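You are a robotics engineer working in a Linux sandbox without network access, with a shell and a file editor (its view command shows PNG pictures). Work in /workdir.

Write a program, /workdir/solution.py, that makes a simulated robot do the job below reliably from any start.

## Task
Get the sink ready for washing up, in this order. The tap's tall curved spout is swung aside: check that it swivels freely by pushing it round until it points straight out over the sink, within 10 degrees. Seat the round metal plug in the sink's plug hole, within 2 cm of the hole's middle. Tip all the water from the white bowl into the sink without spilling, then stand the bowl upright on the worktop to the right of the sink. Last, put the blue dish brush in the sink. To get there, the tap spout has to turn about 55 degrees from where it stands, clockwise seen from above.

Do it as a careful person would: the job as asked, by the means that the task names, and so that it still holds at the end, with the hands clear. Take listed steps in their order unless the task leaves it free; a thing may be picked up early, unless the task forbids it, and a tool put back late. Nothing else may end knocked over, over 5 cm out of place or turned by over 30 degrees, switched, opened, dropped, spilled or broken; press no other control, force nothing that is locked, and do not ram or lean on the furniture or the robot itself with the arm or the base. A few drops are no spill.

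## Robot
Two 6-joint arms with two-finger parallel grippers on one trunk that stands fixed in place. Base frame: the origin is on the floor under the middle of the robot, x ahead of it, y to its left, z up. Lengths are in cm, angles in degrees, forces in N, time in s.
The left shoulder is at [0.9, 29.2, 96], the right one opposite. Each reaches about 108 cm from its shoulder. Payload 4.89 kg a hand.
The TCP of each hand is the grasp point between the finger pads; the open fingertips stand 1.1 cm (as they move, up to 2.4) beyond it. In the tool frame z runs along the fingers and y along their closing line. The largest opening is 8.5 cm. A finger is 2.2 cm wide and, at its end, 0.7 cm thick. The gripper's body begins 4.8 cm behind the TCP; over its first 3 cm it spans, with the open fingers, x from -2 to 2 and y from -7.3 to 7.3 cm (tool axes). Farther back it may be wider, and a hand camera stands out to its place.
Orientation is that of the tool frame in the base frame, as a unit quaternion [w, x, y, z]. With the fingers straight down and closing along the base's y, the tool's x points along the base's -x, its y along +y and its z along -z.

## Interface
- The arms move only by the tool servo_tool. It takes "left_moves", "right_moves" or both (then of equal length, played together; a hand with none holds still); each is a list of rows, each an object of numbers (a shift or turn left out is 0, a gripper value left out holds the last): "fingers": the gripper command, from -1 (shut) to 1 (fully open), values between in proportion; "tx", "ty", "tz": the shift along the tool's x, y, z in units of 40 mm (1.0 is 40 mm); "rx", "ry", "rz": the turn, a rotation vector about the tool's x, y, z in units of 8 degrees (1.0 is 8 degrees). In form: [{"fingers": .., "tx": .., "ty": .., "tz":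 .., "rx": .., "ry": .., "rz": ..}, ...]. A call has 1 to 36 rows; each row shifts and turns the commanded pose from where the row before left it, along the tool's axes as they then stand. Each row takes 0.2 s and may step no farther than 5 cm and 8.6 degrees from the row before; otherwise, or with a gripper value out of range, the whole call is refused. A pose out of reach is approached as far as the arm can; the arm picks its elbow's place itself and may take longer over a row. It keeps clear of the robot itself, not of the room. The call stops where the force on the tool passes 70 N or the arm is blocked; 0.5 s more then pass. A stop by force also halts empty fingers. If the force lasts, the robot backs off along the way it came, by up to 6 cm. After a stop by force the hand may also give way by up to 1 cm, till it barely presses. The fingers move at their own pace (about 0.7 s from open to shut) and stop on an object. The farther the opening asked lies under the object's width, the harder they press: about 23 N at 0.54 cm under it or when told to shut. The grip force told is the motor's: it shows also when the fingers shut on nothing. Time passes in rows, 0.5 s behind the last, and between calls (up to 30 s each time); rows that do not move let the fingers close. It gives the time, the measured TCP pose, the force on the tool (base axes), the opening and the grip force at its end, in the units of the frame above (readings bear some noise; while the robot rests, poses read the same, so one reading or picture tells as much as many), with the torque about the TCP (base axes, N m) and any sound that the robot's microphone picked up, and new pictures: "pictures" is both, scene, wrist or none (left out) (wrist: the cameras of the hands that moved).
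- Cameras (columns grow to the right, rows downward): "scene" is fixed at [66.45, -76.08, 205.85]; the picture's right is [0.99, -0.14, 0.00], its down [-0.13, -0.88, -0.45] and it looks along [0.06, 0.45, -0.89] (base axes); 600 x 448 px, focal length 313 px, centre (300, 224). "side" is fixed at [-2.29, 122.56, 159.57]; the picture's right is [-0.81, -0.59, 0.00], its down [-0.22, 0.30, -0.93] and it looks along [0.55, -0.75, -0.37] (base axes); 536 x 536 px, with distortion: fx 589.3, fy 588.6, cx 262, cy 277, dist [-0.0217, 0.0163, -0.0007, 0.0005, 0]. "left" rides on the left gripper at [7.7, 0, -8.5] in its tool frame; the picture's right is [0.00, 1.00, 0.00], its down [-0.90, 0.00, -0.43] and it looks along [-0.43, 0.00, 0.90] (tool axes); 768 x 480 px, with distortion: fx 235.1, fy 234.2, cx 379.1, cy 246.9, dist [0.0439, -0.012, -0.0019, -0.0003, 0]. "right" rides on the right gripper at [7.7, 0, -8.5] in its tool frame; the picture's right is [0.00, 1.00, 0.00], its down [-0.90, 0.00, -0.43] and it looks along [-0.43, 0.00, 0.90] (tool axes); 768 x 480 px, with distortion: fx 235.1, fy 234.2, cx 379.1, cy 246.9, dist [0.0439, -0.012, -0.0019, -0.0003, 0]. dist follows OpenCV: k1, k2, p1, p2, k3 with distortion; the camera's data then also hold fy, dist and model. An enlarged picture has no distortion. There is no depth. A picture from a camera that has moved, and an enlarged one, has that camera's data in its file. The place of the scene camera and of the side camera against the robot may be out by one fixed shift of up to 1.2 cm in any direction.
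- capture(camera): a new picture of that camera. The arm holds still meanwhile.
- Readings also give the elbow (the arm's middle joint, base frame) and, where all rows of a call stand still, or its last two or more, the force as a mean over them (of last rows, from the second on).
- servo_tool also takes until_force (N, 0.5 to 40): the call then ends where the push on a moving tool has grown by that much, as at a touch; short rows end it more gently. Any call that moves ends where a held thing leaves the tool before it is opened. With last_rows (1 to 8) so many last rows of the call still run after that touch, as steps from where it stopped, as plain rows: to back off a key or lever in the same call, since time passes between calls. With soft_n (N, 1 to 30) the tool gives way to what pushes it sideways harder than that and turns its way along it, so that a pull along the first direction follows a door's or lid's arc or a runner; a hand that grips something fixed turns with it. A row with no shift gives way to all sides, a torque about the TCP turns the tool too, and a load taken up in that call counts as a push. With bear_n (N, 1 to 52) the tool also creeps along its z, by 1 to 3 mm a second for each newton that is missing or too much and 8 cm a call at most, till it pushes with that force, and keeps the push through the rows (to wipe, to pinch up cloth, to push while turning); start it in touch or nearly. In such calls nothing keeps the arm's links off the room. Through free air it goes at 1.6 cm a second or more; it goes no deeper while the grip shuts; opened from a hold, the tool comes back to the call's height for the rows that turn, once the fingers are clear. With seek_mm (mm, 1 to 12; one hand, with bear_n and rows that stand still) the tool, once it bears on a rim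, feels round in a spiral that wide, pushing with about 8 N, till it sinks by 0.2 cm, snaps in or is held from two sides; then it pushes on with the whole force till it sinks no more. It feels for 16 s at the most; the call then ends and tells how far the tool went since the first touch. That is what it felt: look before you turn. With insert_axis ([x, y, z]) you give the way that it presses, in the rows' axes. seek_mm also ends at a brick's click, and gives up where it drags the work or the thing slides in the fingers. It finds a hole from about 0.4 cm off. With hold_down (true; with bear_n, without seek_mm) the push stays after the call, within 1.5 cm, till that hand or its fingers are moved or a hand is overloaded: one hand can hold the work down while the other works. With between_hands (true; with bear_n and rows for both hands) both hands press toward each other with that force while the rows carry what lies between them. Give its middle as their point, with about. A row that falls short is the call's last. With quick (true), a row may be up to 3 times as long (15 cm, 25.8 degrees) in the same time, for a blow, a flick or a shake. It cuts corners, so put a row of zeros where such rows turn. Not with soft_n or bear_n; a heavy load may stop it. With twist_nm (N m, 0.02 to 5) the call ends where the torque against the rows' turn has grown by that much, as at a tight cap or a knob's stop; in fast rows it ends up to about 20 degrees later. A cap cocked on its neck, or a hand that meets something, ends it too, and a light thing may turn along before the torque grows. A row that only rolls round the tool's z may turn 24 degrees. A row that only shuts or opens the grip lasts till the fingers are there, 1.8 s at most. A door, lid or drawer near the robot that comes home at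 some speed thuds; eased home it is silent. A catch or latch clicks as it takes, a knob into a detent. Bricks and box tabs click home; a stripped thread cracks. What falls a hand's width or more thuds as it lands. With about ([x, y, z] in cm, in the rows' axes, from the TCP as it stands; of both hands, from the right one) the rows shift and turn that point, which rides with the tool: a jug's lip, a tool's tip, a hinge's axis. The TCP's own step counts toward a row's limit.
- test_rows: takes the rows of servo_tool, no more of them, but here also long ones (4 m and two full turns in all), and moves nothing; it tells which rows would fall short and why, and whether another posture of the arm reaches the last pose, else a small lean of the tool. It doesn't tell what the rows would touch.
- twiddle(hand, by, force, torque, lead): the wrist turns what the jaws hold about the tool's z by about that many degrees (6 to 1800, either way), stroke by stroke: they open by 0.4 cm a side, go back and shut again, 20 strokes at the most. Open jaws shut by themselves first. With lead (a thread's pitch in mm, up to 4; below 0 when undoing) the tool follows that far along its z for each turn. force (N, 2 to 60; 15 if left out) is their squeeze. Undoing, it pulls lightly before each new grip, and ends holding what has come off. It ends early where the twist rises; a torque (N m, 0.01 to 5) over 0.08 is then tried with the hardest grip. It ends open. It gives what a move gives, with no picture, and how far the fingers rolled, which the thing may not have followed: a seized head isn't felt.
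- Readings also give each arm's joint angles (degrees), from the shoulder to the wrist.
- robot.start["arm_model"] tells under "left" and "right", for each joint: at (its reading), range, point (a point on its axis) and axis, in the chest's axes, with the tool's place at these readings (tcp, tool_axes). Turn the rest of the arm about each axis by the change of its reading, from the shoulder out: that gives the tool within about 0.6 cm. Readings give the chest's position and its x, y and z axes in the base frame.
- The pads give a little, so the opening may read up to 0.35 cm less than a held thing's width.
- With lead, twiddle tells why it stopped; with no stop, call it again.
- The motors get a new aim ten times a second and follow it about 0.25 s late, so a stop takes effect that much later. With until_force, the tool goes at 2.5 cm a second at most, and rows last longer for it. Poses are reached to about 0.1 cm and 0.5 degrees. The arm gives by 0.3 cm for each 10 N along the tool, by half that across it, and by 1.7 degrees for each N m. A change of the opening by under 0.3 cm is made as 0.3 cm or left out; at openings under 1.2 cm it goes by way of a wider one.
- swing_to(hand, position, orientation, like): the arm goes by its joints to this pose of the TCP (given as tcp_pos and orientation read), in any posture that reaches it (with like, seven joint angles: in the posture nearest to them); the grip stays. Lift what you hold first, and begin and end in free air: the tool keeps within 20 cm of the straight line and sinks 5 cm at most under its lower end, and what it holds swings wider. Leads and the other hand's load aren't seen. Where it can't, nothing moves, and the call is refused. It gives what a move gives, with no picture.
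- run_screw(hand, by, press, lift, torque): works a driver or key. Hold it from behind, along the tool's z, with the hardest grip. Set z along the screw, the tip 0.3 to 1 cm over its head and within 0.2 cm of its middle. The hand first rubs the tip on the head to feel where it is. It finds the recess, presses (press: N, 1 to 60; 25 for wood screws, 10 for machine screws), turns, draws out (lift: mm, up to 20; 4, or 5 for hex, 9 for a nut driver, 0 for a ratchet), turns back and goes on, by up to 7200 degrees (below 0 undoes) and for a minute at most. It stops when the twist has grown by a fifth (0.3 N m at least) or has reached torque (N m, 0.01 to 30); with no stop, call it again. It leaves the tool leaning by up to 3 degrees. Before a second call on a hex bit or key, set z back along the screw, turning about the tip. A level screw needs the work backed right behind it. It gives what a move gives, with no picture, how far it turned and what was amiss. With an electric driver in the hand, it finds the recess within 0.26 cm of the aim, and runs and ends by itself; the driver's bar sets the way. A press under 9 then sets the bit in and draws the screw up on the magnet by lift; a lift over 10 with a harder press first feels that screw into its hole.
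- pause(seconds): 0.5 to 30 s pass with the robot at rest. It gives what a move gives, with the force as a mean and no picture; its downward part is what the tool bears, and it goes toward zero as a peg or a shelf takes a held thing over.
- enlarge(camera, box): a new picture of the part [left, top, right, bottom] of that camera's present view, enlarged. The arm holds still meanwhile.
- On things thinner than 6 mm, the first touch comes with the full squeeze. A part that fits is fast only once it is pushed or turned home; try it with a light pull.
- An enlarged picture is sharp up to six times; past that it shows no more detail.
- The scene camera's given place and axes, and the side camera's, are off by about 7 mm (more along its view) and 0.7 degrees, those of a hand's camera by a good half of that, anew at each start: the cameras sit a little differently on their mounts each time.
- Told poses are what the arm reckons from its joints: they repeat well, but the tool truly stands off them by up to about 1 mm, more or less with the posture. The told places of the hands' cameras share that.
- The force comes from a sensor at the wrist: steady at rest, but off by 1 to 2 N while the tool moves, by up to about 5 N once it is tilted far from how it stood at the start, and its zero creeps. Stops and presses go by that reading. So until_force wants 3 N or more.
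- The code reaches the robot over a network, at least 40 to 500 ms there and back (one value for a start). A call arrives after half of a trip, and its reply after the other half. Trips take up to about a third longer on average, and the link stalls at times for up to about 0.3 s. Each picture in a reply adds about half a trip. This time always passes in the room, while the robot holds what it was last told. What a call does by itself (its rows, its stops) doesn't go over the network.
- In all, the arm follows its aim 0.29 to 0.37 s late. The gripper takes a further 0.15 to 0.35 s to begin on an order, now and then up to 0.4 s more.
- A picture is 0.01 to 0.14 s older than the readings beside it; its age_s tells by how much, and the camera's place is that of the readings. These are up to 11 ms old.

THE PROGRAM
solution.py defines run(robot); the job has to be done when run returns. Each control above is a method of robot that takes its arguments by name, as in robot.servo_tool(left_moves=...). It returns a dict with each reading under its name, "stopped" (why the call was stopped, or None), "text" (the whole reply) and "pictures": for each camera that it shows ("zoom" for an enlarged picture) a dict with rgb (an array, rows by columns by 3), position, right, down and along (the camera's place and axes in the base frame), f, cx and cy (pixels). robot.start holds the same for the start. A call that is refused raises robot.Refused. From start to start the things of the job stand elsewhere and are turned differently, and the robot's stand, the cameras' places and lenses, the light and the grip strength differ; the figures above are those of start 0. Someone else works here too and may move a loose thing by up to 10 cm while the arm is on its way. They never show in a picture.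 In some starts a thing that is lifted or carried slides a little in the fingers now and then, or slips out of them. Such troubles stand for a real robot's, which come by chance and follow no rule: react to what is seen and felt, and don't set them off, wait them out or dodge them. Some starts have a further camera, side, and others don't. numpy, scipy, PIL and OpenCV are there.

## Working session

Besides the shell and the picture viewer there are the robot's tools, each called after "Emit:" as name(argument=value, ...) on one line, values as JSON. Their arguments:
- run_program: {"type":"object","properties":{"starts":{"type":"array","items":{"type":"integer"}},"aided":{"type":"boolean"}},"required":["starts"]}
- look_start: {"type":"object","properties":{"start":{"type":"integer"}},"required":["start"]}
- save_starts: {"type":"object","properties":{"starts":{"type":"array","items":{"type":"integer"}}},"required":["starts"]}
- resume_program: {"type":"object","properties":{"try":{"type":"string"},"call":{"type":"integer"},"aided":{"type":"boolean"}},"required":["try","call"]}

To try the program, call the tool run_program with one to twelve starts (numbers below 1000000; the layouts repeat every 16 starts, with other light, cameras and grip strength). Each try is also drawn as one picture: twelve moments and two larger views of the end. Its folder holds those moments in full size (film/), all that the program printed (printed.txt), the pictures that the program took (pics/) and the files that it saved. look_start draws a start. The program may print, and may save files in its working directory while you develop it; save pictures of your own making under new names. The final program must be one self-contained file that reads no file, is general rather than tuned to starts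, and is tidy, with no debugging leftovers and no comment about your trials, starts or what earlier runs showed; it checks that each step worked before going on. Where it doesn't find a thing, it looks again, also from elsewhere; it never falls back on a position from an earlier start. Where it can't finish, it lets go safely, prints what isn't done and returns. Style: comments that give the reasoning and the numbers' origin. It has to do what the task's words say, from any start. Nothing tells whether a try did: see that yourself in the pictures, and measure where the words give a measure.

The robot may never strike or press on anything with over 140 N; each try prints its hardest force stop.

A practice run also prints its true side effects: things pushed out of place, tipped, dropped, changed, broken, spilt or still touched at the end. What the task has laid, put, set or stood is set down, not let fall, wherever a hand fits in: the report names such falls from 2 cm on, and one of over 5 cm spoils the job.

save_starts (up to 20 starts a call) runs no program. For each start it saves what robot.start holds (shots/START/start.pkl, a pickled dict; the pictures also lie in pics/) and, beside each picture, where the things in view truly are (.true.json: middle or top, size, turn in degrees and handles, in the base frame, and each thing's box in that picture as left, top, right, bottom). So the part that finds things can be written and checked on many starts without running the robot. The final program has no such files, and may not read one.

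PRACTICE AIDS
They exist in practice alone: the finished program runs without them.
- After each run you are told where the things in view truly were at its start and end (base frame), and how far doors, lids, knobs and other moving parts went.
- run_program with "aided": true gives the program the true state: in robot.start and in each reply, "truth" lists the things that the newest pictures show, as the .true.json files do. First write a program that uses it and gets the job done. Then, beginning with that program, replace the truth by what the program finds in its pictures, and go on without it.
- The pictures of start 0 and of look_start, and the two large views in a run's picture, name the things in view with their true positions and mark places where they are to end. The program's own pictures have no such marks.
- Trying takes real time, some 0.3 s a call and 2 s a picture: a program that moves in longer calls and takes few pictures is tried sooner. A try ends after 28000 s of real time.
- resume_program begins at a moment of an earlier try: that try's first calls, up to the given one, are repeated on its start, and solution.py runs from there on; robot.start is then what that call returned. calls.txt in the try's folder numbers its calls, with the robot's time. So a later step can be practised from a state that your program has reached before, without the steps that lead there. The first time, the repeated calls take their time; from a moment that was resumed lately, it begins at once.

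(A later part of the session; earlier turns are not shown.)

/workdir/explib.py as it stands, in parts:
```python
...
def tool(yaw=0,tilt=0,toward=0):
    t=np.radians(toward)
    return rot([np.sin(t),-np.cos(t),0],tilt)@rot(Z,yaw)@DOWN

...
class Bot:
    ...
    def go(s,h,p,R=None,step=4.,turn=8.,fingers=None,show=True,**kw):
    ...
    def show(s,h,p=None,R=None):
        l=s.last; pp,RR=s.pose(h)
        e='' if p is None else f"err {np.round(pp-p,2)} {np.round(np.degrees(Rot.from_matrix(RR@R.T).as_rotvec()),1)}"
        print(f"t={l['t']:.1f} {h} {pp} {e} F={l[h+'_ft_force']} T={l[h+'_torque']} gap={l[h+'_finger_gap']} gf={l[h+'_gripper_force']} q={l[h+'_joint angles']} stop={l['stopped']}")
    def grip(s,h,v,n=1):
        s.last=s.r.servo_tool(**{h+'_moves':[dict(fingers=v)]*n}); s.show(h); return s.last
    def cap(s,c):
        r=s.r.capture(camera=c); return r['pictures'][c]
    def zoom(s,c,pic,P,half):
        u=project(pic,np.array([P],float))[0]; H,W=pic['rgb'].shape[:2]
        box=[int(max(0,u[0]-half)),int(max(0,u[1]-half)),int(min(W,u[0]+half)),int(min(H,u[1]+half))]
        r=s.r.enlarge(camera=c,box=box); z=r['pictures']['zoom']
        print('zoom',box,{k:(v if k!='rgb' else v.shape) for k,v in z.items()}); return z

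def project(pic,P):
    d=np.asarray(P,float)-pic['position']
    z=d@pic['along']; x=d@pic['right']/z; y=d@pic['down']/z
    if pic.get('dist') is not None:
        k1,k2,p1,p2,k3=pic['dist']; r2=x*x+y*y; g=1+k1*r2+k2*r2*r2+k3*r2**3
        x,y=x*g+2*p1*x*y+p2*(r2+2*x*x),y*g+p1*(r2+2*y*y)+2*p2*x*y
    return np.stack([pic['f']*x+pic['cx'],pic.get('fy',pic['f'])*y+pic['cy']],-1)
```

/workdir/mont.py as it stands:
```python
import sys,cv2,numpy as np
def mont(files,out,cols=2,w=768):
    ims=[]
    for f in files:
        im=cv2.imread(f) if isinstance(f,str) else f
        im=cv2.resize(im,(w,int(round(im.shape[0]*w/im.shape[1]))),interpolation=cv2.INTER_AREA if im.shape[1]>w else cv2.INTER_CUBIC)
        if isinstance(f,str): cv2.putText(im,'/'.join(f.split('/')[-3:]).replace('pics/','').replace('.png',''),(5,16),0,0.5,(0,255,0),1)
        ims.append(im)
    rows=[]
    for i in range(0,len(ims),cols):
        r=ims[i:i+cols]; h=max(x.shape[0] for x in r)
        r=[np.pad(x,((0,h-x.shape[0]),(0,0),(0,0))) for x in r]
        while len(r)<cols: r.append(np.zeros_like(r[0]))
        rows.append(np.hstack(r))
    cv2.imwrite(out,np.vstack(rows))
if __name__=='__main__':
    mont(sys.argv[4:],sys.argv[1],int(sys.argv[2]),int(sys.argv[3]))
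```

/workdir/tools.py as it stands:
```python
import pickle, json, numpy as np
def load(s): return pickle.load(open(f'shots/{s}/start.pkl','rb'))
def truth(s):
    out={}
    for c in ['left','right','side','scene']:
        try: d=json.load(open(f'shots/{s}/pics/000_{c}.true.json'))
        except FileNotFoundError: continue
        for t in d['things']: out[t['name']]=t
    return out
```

View /workdir/my/a.png

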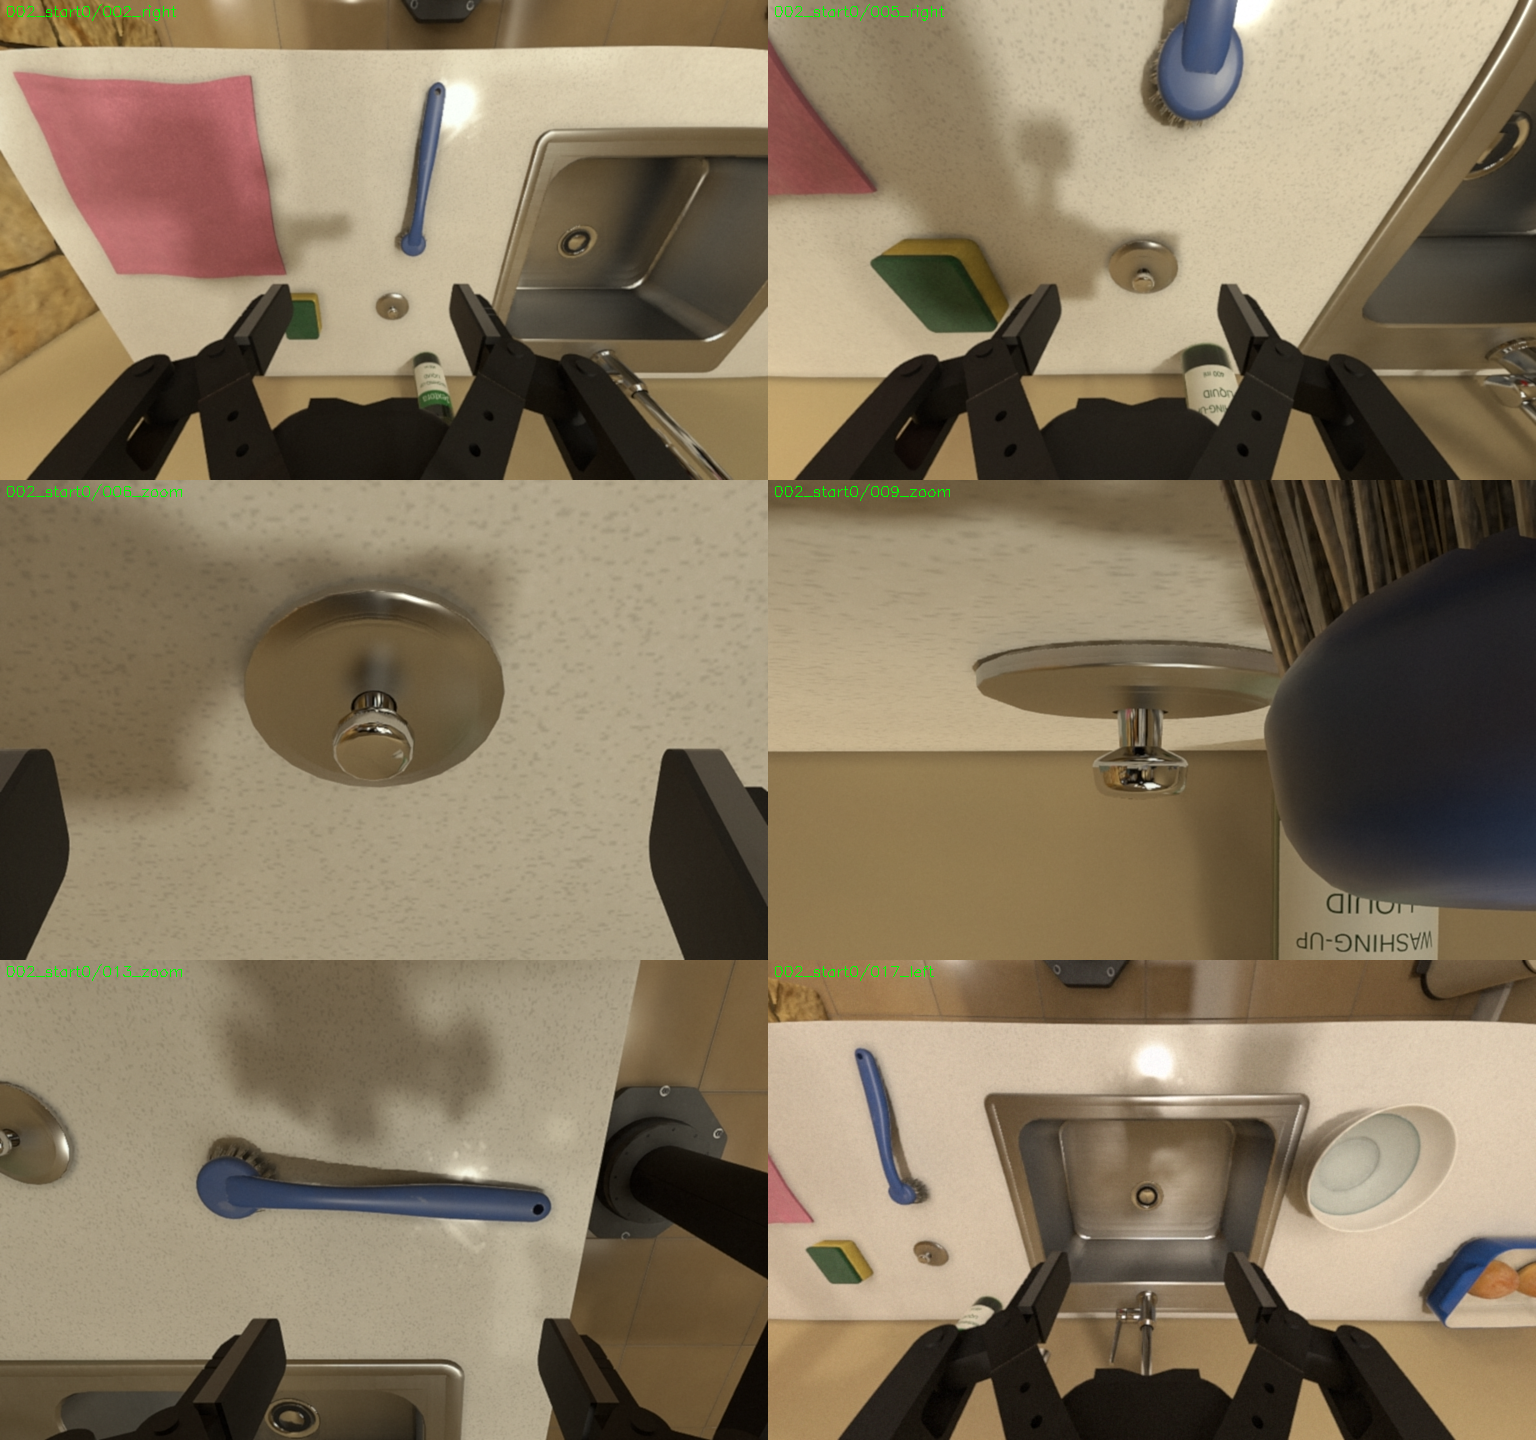

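View /workdir/my/b.png

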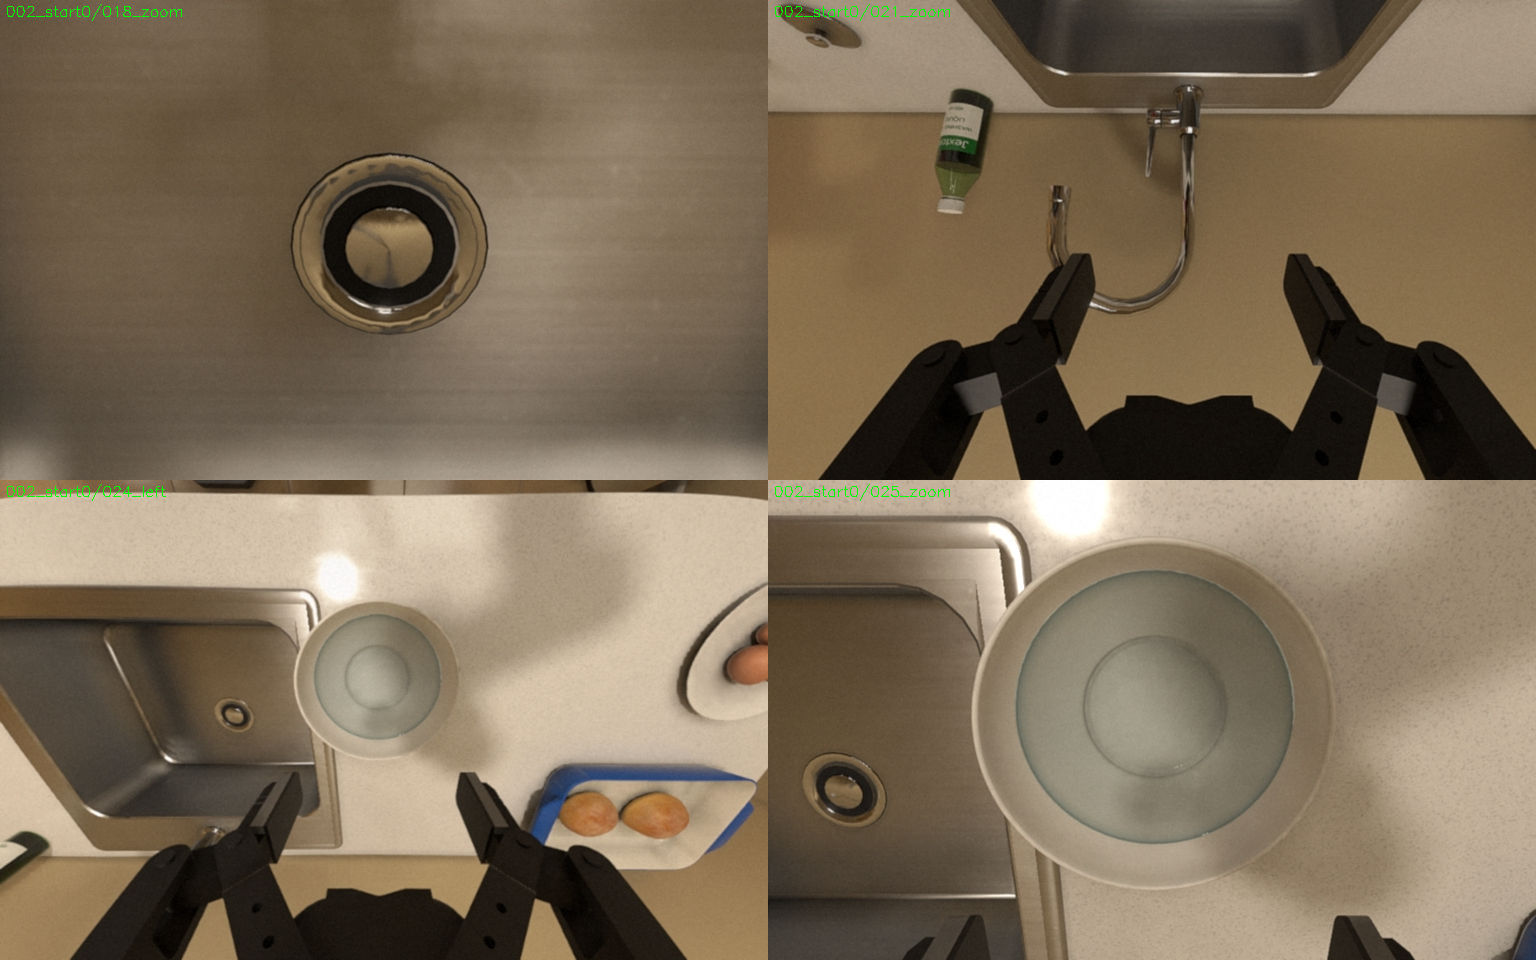

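View /workdir/my/c.png

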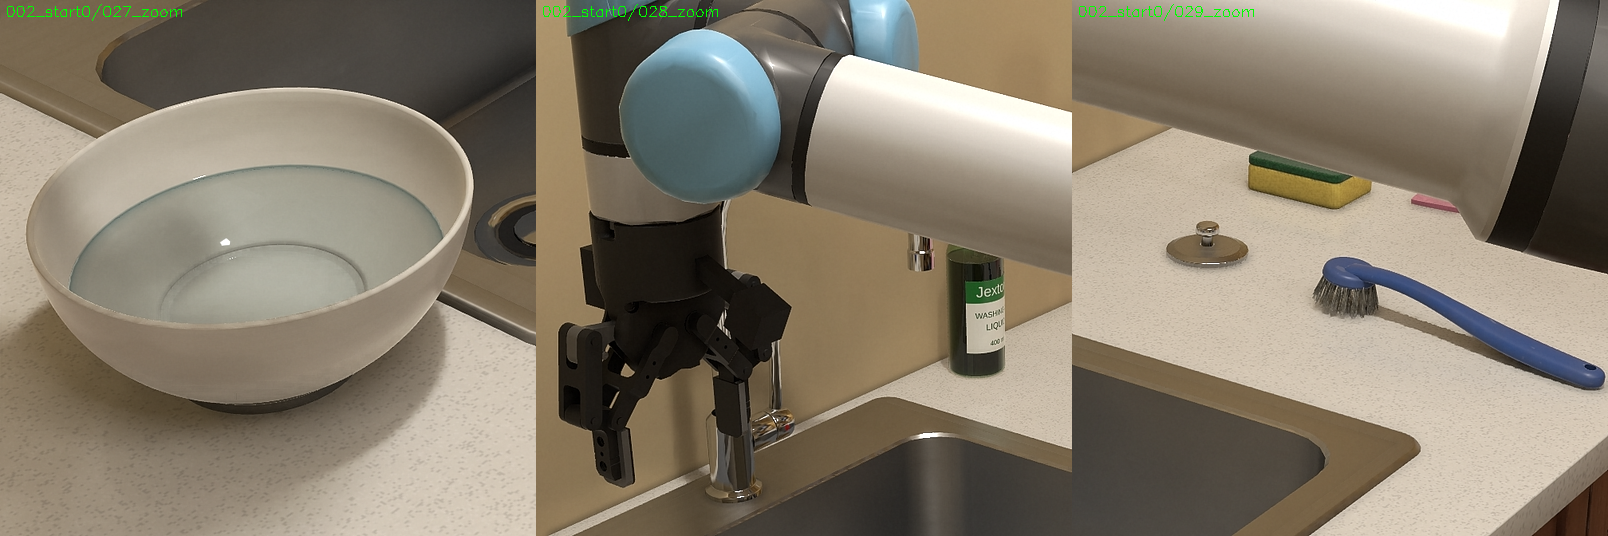

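```bash
cd /workdir; cat >> tools.py <<'E'
import cv2
def lp(path):
    path=path[:-4] if path.endswith('.png') else path
    d=json.load(open(path+'.json'))
    p={k:(np.array(v) if isinstance(v,list) else v) for k,v in d.items()}
    p['rgb']=cv2.imread(path+'.png')[:,:,::-1].copy(); return p
def plane_view(pic,o,u,v,ur,vr,res,grid=None):
    from explib import project
    U,V=np.meshgrid(np.arange(ur[0],ur[1],res),np.arange(vr[1],vr[0],-res))
    P=np.array(o,float)+U[...,None]*np.array(u,float)+V[...,None]*np.array(v,float)
    px=project(pic,P).astype(np.float32)
    im=cv2.remap(pic['rgb'],px[...,0],px[...,1],cv2.INTER_CUBIC)[:,:,::-1].copy()
    if grid:
        for a in np.arange(np.ceil(ur[0]/grid)*grid,ur[1],grid):
            c=int(round((a-ur[0])/res)); im[::4,c]=(0,255,0); cv2.putText(im,f'{a:g}',(c+2,12),0,0.4,(0,255,255),1)
        for a in np.arange(np.ceil(vr[0]/grid)*grid,vr[1],grid):
            c=int(round((vr[1]-a)/res)); 
            if c<im.shape[0]: im[c,::4]=(0,255,0); cv2.putText(im,f'{a:g}',(2,c-2),0,0.4,(0,255,255),1)
    return im
E
python3 - <<'E'
from tools import *
from mont import mont
P='runs/002_start0/pics/'
a=plane_view(lp(P+'017_left'),[87.3,25,91],[0,-1,0],[1,0,0],(-32,32),(-36,28),0.08,4)
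b=plane_view(lp(P+'021_zoom'),[107.8,25,91],[-.574,-.819,0],[0,0,1],(-8,26),(-2,50),0.065,2)
c=plane_view(lp(P+'009_zoom'),[93.8,-22,91],[0,-1,0],[0,0,1],(-4,4),(-1,4),0.01,0.5)
d=plane_view(lp(P+'018_zoom'),[87.3,25,74],[0,-1,0],[1,0,0],(-6,6),(-5,5),0.02,1)
cv2.imwrite('my/a.png',np.hstack([a,b[:800]]))
cv2.imwrite('my/b.png',np.hstack([c,d]))
E
```

```text
(no output)
```

View /workdir/my/a.png

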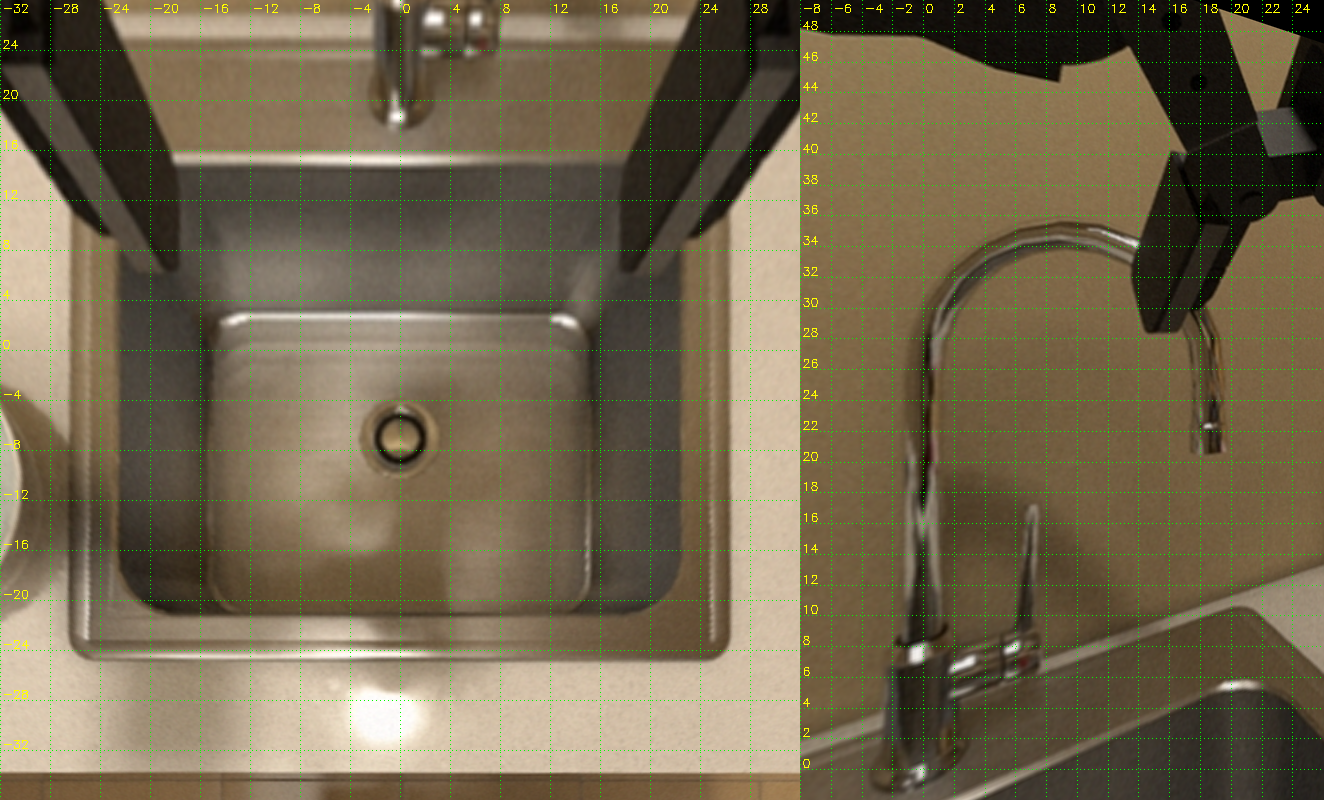

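View /workdir/my/b.png

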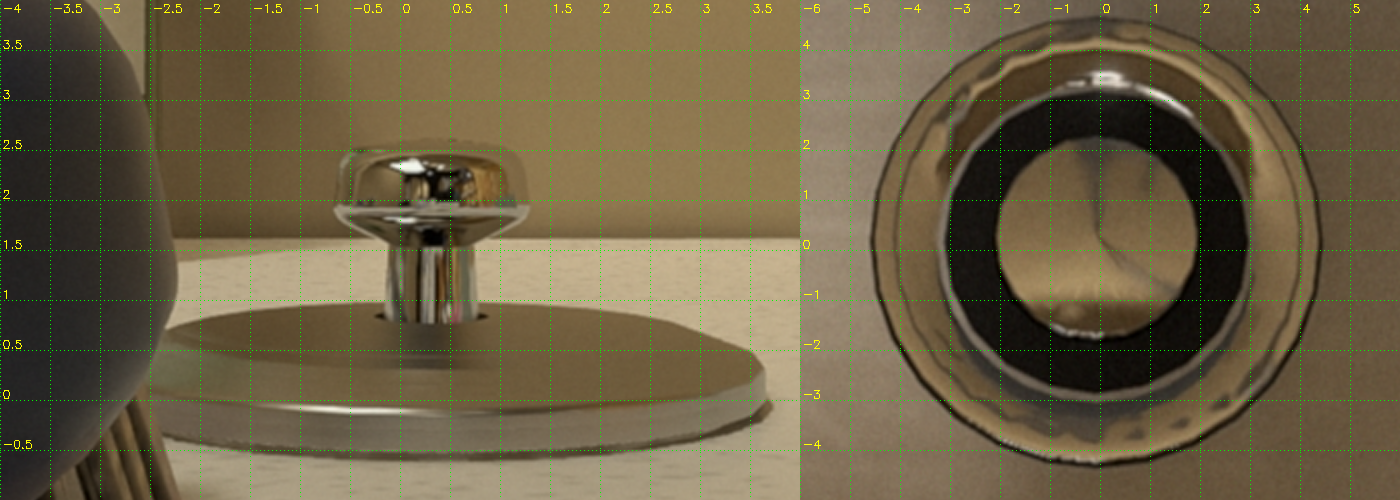

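```bash
cd /workdir; cat > exp2.py <<'E'
def run(robot):
    b=Bot(robot)
    T={t['name']:t for t in robot.start['truth']}
    c=np.array(T['washing-up bowl']['centre']); print(c)
    b.go('left',[55,c[1],115],tool(0,30,0))
    b.go('left',[58,c[1],101],tool(0,65,0))
    p=b.cap('left'); b.zoom('left',p,c,64)
    b.go('left',[60,c[1],115],tool(0,30,0))
    b.go('right',[60,-20,125],tool())
    k=np.array(T['dish brush']['centre'])
    b.go('right',[45,-40,125],tool())
E
cat explib.py exp2.py > solution.py
```

```text
(no output)
```

Emit:
run_program(starts=[1], aided=true)

```text
start 1: the program ran to its end; ended at 14 s after 7 calls; force stops 0; side effects: none; picture: runs/003_start1/film.png
truly, at the start (base frame, cm): tap spout middle [103.3, 13.6, 118.2], turned to 55.0 degrees (shut 0.0, open 60.0); plug middle [73.9, -17.5, 92.3], turned -50.0 degrees; kitchen sink plug hole top [87.3, 20.0, 74.0], turned -90.0 degrees; washing-up bowl middle [89.4, 63.9, 95.2], turned 111.0 degrees; sink bowl middle [84.5, 20.0, 75.2], turned -90.0 degrees; right worktop top [83.8, -47.3, 91.0], turned -90.0 degrees; dish brush middle [69.5, -30.2, 93.0], turned -4.0 degrees; sink bowl inside top [84.3, 20.0, 74.0], turned -90.0 degrees
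truly, at the end (base frame, cm): tap spout middle [103.3, 13.6, 118.2], turned to 55.0 degrees (shut 0.0, open 60.0); plug middle [73.9, -17.5, 92.3], turned -50.0 degrees; kitchen sink plug hole top [87.3, 20.0, 74.0], turned -90.0 degrees; washing-up bowl middle [89.4, 63.9, 95.2], turned 111.0 degrees; sink bowl middle [84.5, 20.0, 75.2], turned -90.0 degrees; right worktop top [83.8, -47.3, 91.0], turned -90.0 degrees; dish brush middle [69.5, -30.2, 93.0], turned -4.0 degrees; sink bowl inside top [84.3, 20.0, 74.0], turned -90.0 degrees
truly, parts that move: tap spout turns from 0 (shut) to 60 (open) degrees: 55 at the start, 55 to 55 on the way, 55 at the end
[89.4 63.9 95.2]
t=3.6 left [ 54.98  63.95 115.08] err [-0.02  0.05  0.08] [-0.3  0.3 -0.3] F=[-0.7, -0.9, 1.4] T=[0.1, 0.06, 0.03] gap=8.53 gf=0.1 q=[-49.0, -9.8, 0.0, 107.5, 117.9, 67.9, -45.1] stop=None
t=5.5 left [ 58.15  64.02 100.94] err [ 0.15  0.12 -0.06] [0.4 0.  0.4] F=[-0.4, -1.6, 1.6] T=[0.07, 0.28, 0.13] gap=8.53 gf=0.0 q=[-56.9, 12.0, 0.0, 138.2, 200.2, 41.1, -32.9] stop=None
zoom [313, 167, 441, 295] {'position': array([47.31, 63.98, 97.57]), 'right': array([-0.0066,  1.    ,  0.0068]), 'down': array([-0.0098, -0.0068,  0.9999]), 'along': array([0.9999, 0.0066, 0.0099]), 'f': 881.8, 'cx': 391.7, 'cy': 298.9, 'age_s': 0.049, 'rgb': (480, 768, 3)}
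t=8.0 left [ 59.89  63.91 115.04] err [-0.11  0.01  0.04] [-0.2 -0.  -0.1] F=[-0.2, -0.1, 0.5] T=[0.0, 0.06, -0.03] gap=8.53 gf=0.0 q=[-44.3, -3.6, 0.0, 102.7, 121.4, 69.3, -40.3] stop=None
t=11.1 right [ 59.89 -19.98 125.08] err [-0.11  0.02  0.08] [0. 0. 0.] F=[-0.2, 0.2, -0.3] T=[-0.03, -0.03, -0.01] gap=8.53 gf=0.0 q=[8.9, 12.6, 0.0, 59.9, 72.5, 90.0, 8.9] stop=None
t=14.2 right [ 45.09 -39.99 124.92] err [ 0.09  0.01 -0.08] [0. 0. 0.] F=[-0.1, 0.6, -0.1] T=[-0.1, -0.02, -0.01] gap=8.53 gf=0.0 q=[-17.1, -14.4, 0.0, 86.6, 72.2, 90.0, -17.1] stop=None
```

```bash
cd /workdir; python3 - <<'E'
from tools import *
import glob
f=sorted(glob.glob('runs/003_start1/pics/*zoom.png'))[0]
a=plane_view(lp(f),[89.4,63.9,91],[0,-1,0],[1*0,0,1],(-12,12),(-2,10),0.02,1)
cv2.imwrite('my/a.png',a)
E
```

```text
(no output)
```

View /workdir/my/a.png

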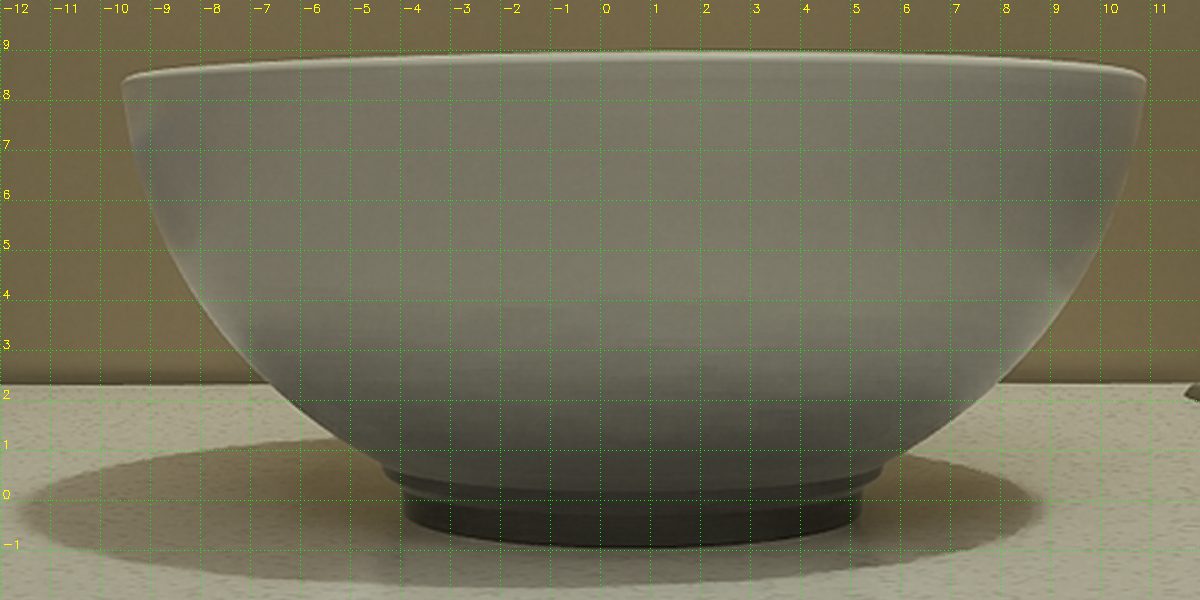

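```bash
cd /workdir; cat > exp3.py <<'E'
def tr(b,name='washing-up bowl'):
    r=b.r.capture(camera='scene')
    for t in r['truth']:
        if t['name']==name: print('   TRUTH',{k:v for k,v in t.items() if k not in('box','name')})
def grasp(az,alpha,side):
    g=np.array([np.cos(np.radians(az)),np.sin(np.radians(az)),0]); a=np.radians(alpha)
    z=-np.cos(a)*Z-np.sin(a)*g; x=side*np.cross(Z,g); y=np.cross(z,x)
    return g,np.array([x,y,z]).T
def run(robot):
    b=Bot(robot)
    T={t['name']:t for t in robot.start['truth']}
    c=np.array(T['washing-up bowl']['centre']); c[2]=91
    hole=np.array(T['kitchen sink plug hole']['top'])
    b.go('right',[35,-60,125],tool())
    g,R=grasp(195,15,1)
    p=c+9.55*g+7.5*Z
    b.go('left',p-10*R[:,2],R,fingers=0.2)
    b.cap('left')
    b.go('left',p,R,step=2)
    b.cap('left')
    b.grip('left',-1)
    b.grip('left',-1,3); tr(b)
    b.go('left',p+0.6*Z,R,step=0.3); tr(b)
    b.go('left',p+3*Z,R,step=0.5); tr(b)
    b.last=robot.pause(seconds=2); b.show('left'); print(b.last['text']); tr(b)
    b.cap('left')
    s=b.cap('side'); b.zoom('side',s,c+7*Z,130)
    b.last=robot.pause(seconds=10); b.show('left'); tr(b)
    b.last=robot.servo_tool(left_moves=[{}]); b.show('left')
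    b.last=robot.servo_tool(left_moves=[{}]); b.show('left')
E
cat explib.py exp3.py > solution.py
```

```text
(no output)
```

Emit:
run_program(starts=[1], aided=true)

```text
start 1: the program ran to its end; ended at 35 s after 21 calls; force stops 0; side effects: suds bowl is still touched; picture: runs/004_start1/film.png
truly, at the start (base frame, cm): tap spout middle [103.3, 13.6, 118.2], turned to 55.0 degrees (shut 0.0, open 60.0); plug middle [73.9, -17.5, 92.3], turned -50.0 degrees; kitchen sink plug hole top [87.3, 20.0, 74.0], turned -90.0 degrees; washing-up bowl middle [89.4, 63.9, 95.2], turned 111.0 degrees; sink bowl middle [84.5, 20.0, 75.2], turned -90.0 degrees; right worktop top [83.8, -47.3, 91.0], turned -90.0 degrees; dish brush middle [69.5, -30.2, 93.0], turned -4.0 degrees; sink bowl inside top [84.3, 20.0, 74.0], turned -90.0 degrees
truly, at the end (base frame, cm): tap spout middle [103.3, 13.6, 118.2], turned to 55.0 degrees (shut 0.0, open 60.0); plug middle [73.9, -17.5, 92.3], turned -50.0 degrees; kitchen sink plug hole top [87.3, 20.0, 74.0], turned -90.0 degrees; washing-up bowl middle [88.7, 63.3, 96.2], turned 109.0 degrees; sink bowl middle [84.5, 20.0, 75.2], turned -90.0 degrees; right worktop top [83.8, -47.3, 91.0], turned -90.0 degrees; dish brush middle [69.5, -30.2, 93.0], turned -4.0 degrees; sink bowl inside top [84.3, 20.0, 74.0], turned -90.0 degrees; bread roll middle [99.0, 93.9, 93.9]; oven dish middle [99.0, 100.0, 94.0], turned -90.0 degrees
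truly, parts that move: tap spout turns from 0 (shut) to 60 (open) degrees: 55 at the start, 55 to 55 on the way, 55 at the end
 0.16  0.   -0.14] [-0.1  0.1  0.4] F=[1.1, 1.2, -4.5] T=[0.14, 0.0, 0.2] gap=1.19 gf=33.9 q=[-25.5, 31.8, 0.0, 76.5, 123.0, 87.4, 80.2] stop=None
   TRUTH {'centre': [89.7, 63.8, 95.4], 'size': [20.0, 19.7, 8.5], 'yaw': 111.0, 'tilt': 2, 'foot_top_z': [90.7, 100.2]}
t=17.1 left [ 80.05  61.39 101.64] err [-0.13 -0.04  0.14] [-0.1  0.4 -0.7] F=[0.4, -0.5, -10.5] T=[-0.18, 0.97, -0.01] gap=1.59 gf=33.4 q=[-25.6, 30.5, 0.0, 74.3, 119.0, 87.2, 79.0] stop=None
   TRUTH {'centre': [88.7, 63.3, 96.2], 'size': [20.0, 19.7, 8.5], 'yaw': 109.0, 'tilt': 14, 'foot_top_z': [89.5, 102.9]}
t=20.2 left [ 80.05  61.39 101.65]  F=[-0.1, -0.2, -9.7] T=[-0.19, 0.95, 0.0] gap=1.59 gf=33.6 q=[-25.6, 30.5, 0.0, 74.3, 119.1, 87.2, 79.0] stop=None
t: 20.2
left_tcp_pos: [80.05, 61.39, 101.65]
left_orientation: [-0.1, 0.783, -0.608, 0.078]
left_ft_force: [-0.1, -0.2, -9.7]
left_mean force: [0.01, -0.32, -9.97]
left_torque: [-0.19, 0.95, 0.0]
left_finger_gap: 1.59
left_gripper_force: 33.6
left_joint angles: [-25.6, 30.5, 0.0, 74.3, 119.1, 87.2, 79.0]
left_elbow: [25.71, 50.71, 132.57]
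right_tcp_pos: [34.99, -59.97, 124.91]
right_orientation: [0.0, 0.0, 1.0, 0.0]
right_ft_force: [0.1, 0.1, -0.4]
right_mean force: [0.06, 0.0, -0.57]
right_torque: [-0.02, 0.02, -0.01]
right_finger_gap: 8.53
right_gripper_force: 0.0
right_joint angles: [-55.0, -21.3, 0.0, 91.1, 69.8, 89.9, -55.0]
right_elbow: [-2.31, -29.0, 135.58]
chest position: [0.03, 0.02, 96.0]
chest axes: [[1.0, 0.0, -0.0003], [0.0, 1.0, -0.0002], [0.0003, 0.0002, 1.0]]
   TRUTH {'centre': [88.7, 63.3, 96.2], 'size': [20.0, 19.7, 8.5], 'yaw': 109.0, 'tilt': 14, 'foot_top_z': [89.5, 102.9]}
zoom [88, 284, 348, 536] {'position': array([ 97.57, 119.98, 132.92]), 'right': array([-0.9726,  0.2326,  0.    ]), 'down': array([ 0.07  ,  0.2928, -0.9536]), 'along': array([-0.2218, -0.9275, -0.3011]), 'f': 1118.7, 'cx': 358.9, 'cy': -6.7, 'age_s': 0.099, 'rgb': (536, 536, 3)}
t=32.2 left [ 80.06  61.39 101.65]  F=[0.3, -0.2, -9.9] T=[-0.15, 0.91, 0.01] gap=1.59 gf=33.5 q=[-25.6, 30.4, 0.0, 74.4, 119.3, 87.2, 79.0] stop=None
   TRUTH {'centre': [88.7, 63.3, 96.2], 'size': [20.0, 19.7, 8.5], 'yaw': 109.0, 'tilt': 14, 'foot_top_z': [89.5, 102.9]}
t=33.5 left [ 80.06  61.39 101.66]  F=[-0.1, -0.1, -9.8] T=[-0.18, 0.88, -0.01] gap=1.59 gf=33.3 q=[-25.6, 30.4, 0.0, 74.4, 119.3, 87.2, 79.0] stop=None
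t=34.5 left [ 80.06  61.39 101.66]  F=[0.2, -0.2, -9.9] T=[-0.16, 0.91, 0.0] gap=1.59 gf=34.1 q=[-25.6, 30.4, 0.0, 74.4, 119.3, 87.2, 79.0] stop=None
```

```bash
cd /workdir; head -12 runs/004_start1/printed.txt; P=runs/004_start1/pics; python3 mont.py my/a.png 2 700 $(ls $P/*left.png | tail -3) $P/*zoom.png
```

```text
t=3.2 right [ 34.94 -60.   124.92] err [-0.06  0.   -0.08] [ 0.2 -0.1  0. ] F=[0.1, 0.4, 0.3] T=[-0.05, 0.01, -0.01] gap=8.53 gf=0.0 q=[-55.2, -21.2, 0.0, 91.1, 69.7, 89.8, -55.2] stop=None
t=7.4 left [ 77.57  60.79 108.21] err [-0.11  0.03  0.05] [-0.2 -0.1  0.2] F=[0.1, -0.9, 1.0] T=[0.1, 0.07, 0.01] gap=5.13 gf=0.1 q=[-26.1, 25.0, 0.0, 73.0, 112.7, 87.0, 79.5] stop=None
t=9.7 left [80.18 61.45 98.44] err [ 0.    0.02 -0.06] [ 0.4  0.1 -0.4] F=[0.9, -0.9, 0.6] T=[0.12, 0.17, 0.03] gap=5.13 gf=0.1 q=[-25.5, 31.9, 0.0, 77.3, 123.9, 87.5, 79.3] stop=None
t=11.7 left [80.13 61.54 98.4 ]  F=[-1.8, 0.6, 0.3] T=[0.02, -0.02, 0.17] gap=1.24 gf=34.5 q=[-25.6, 31.8, 0.0, 77.6, 124.3, 87.5, 79.6] stop=None
t=13.1 left [80.13 61.53 98.4 ]  F=[-1.8, 0.8, 0.3] T=[0.01, -0.03, 0.18] gap=1.24 gf=33.8 q=[-25.6, 31.8, 0.0, 77.6, 124.3, 87.5, 79.7] stop=None
   TRUTH {'centre': [89.5, 63.9, 95.3], 'size': [20.0, 19.7, 8.5], 'yaw': 111.0, 'tilt': 0, 'foot_top_z': [91.0, 99.5]}
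t=14.8 left [80.34 61.43 98.96] err [ 0.16  0.   -0.14] [-0.1  0.1  0.4] F=[1.1, 1.2, -4.5] T=[0.14, 0.0, 0.2] gap=1.19 gf=33.9 q=[-25.5, 31.8, 0.0, 76.5, 123.0, 87.4, 80.2] stop=None
   TRUTH {'centre': [89.7, 63.8, 95.4], 'size': [20.0, 19.7, 8.5], 'yaw': 111.0, 'tilt': 2, 'foot_top_z': [90.7, 100.2]}
t=17.1 left [ 80.05  61.39 101.64] err [-0.13 -0.04  0.14] [-0.1  0.4 -0.7] F=[0.4, -0.5, -10.5] T=[-0.18, 0.97, -0.01] gap=1.59 gf=33.4 q=[-25.6, 30.5, 0.0, 74.3, 119.0, 87.2, 79.0] stop=None
   TRUTH {'centre': [88.7, 63.3, 96.2], 'size': [20.0, 19.7, 8.5], 'yaw': 109.0, 'tilt': 14, 'foot_top_z': [89.5, 102.9]}
t=20.2 left [ 80.05  61.39 101.65]  F=[-0.1, -0.2, -9.7] T=[-0.19, 0.95, 0.0] gap=1.59 gf=33.6 q=[-25.6, 30.5, 0.0, 74.3, 119.1, 87.2, 79.0] stop=None
t: 20.2
```

View /workdir/my/a.png

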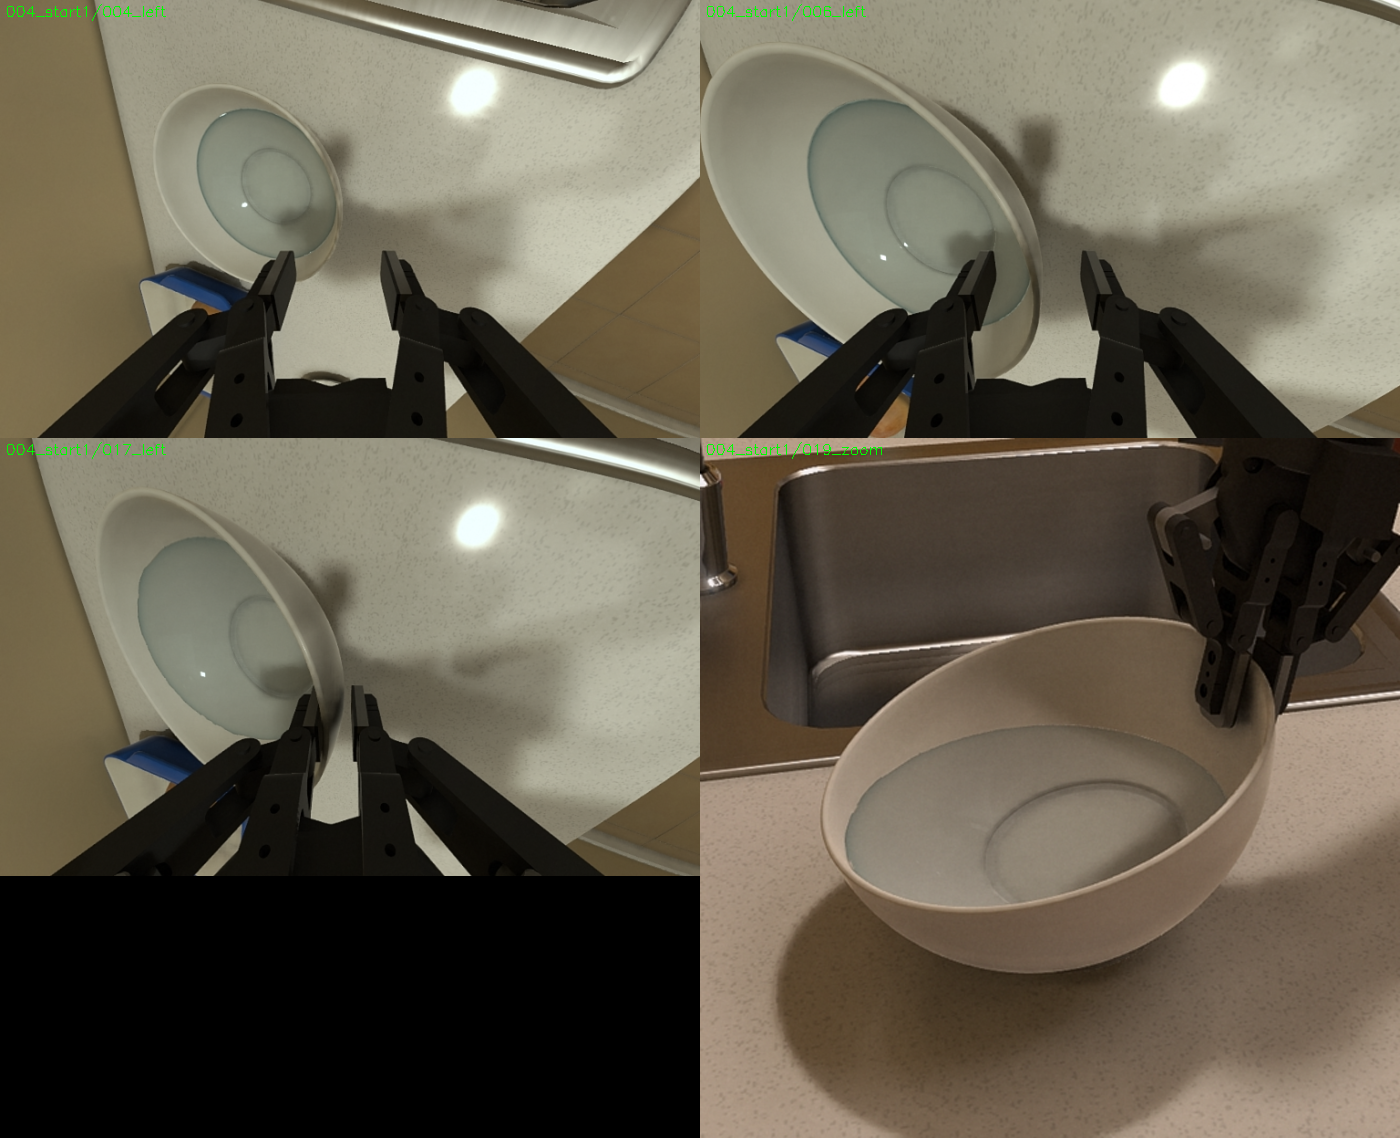

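```bash
cd /workdir; cat > exp3.py <<'E'
def tr(b,name='washing-up bowl'):
    r=b.r.capture(camera='scene')
    for t in r['truth']:
        if t['name']==name:
            print('   TRUTH',{k:v for k,v in t.items() if k not in('box','name','size')}); return t
def grasp(az,alpha,side):
    g=np.array([np.cos(np.radians(az)),np.sin(np.radians(az)),0]); a=np.radians(alpha)
    z=-np.cos(a)*Z-np.sin(a)*g; x=side*np.cross(Z,g); y=np.cross(z,x)
    return g,np.array([x,y,z]).T
def run(robot):
    b=Bot(robot)
    b.go('right',[35,-60,125],tool())
    for psi,al in [(15,28),(22,30),(28,32),(33,35),(28,42)]:
        print('=====',psi,al)
        c=np.array(tr(b)['centre']); c[2]=91
        g,R=grasp(195,al,1)
        p=c+(1.05+8.45*np.cos(np.radians(psi)))*g+(8.8-8.45*np.sin(np.radians(psi)))*Z-0.5*R[:,2]
        b.go('left',p-10*R[:,2],R,fingers=0.05,show=False)
        b.go('left',p,R,step=2)
        b.grip('left',-1); tr(b)
        for h in (1.5,3,4.5):
            b.go('left',p+h*Z,R,step=0.5); t=tr(b)
            if t['tilt']>11: break
        s=b.cap('side'); b.zoom('side',s,c+9*Z,100)
        b.cap('left')
        b.go('left',p,R,step=0.5)
        b.grip('left',0.05)
        b.go('left',p-10*R[:,2],R,show=False)
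E
cat explib.py exp3.py > solution.py
```

```text
(no output)
```

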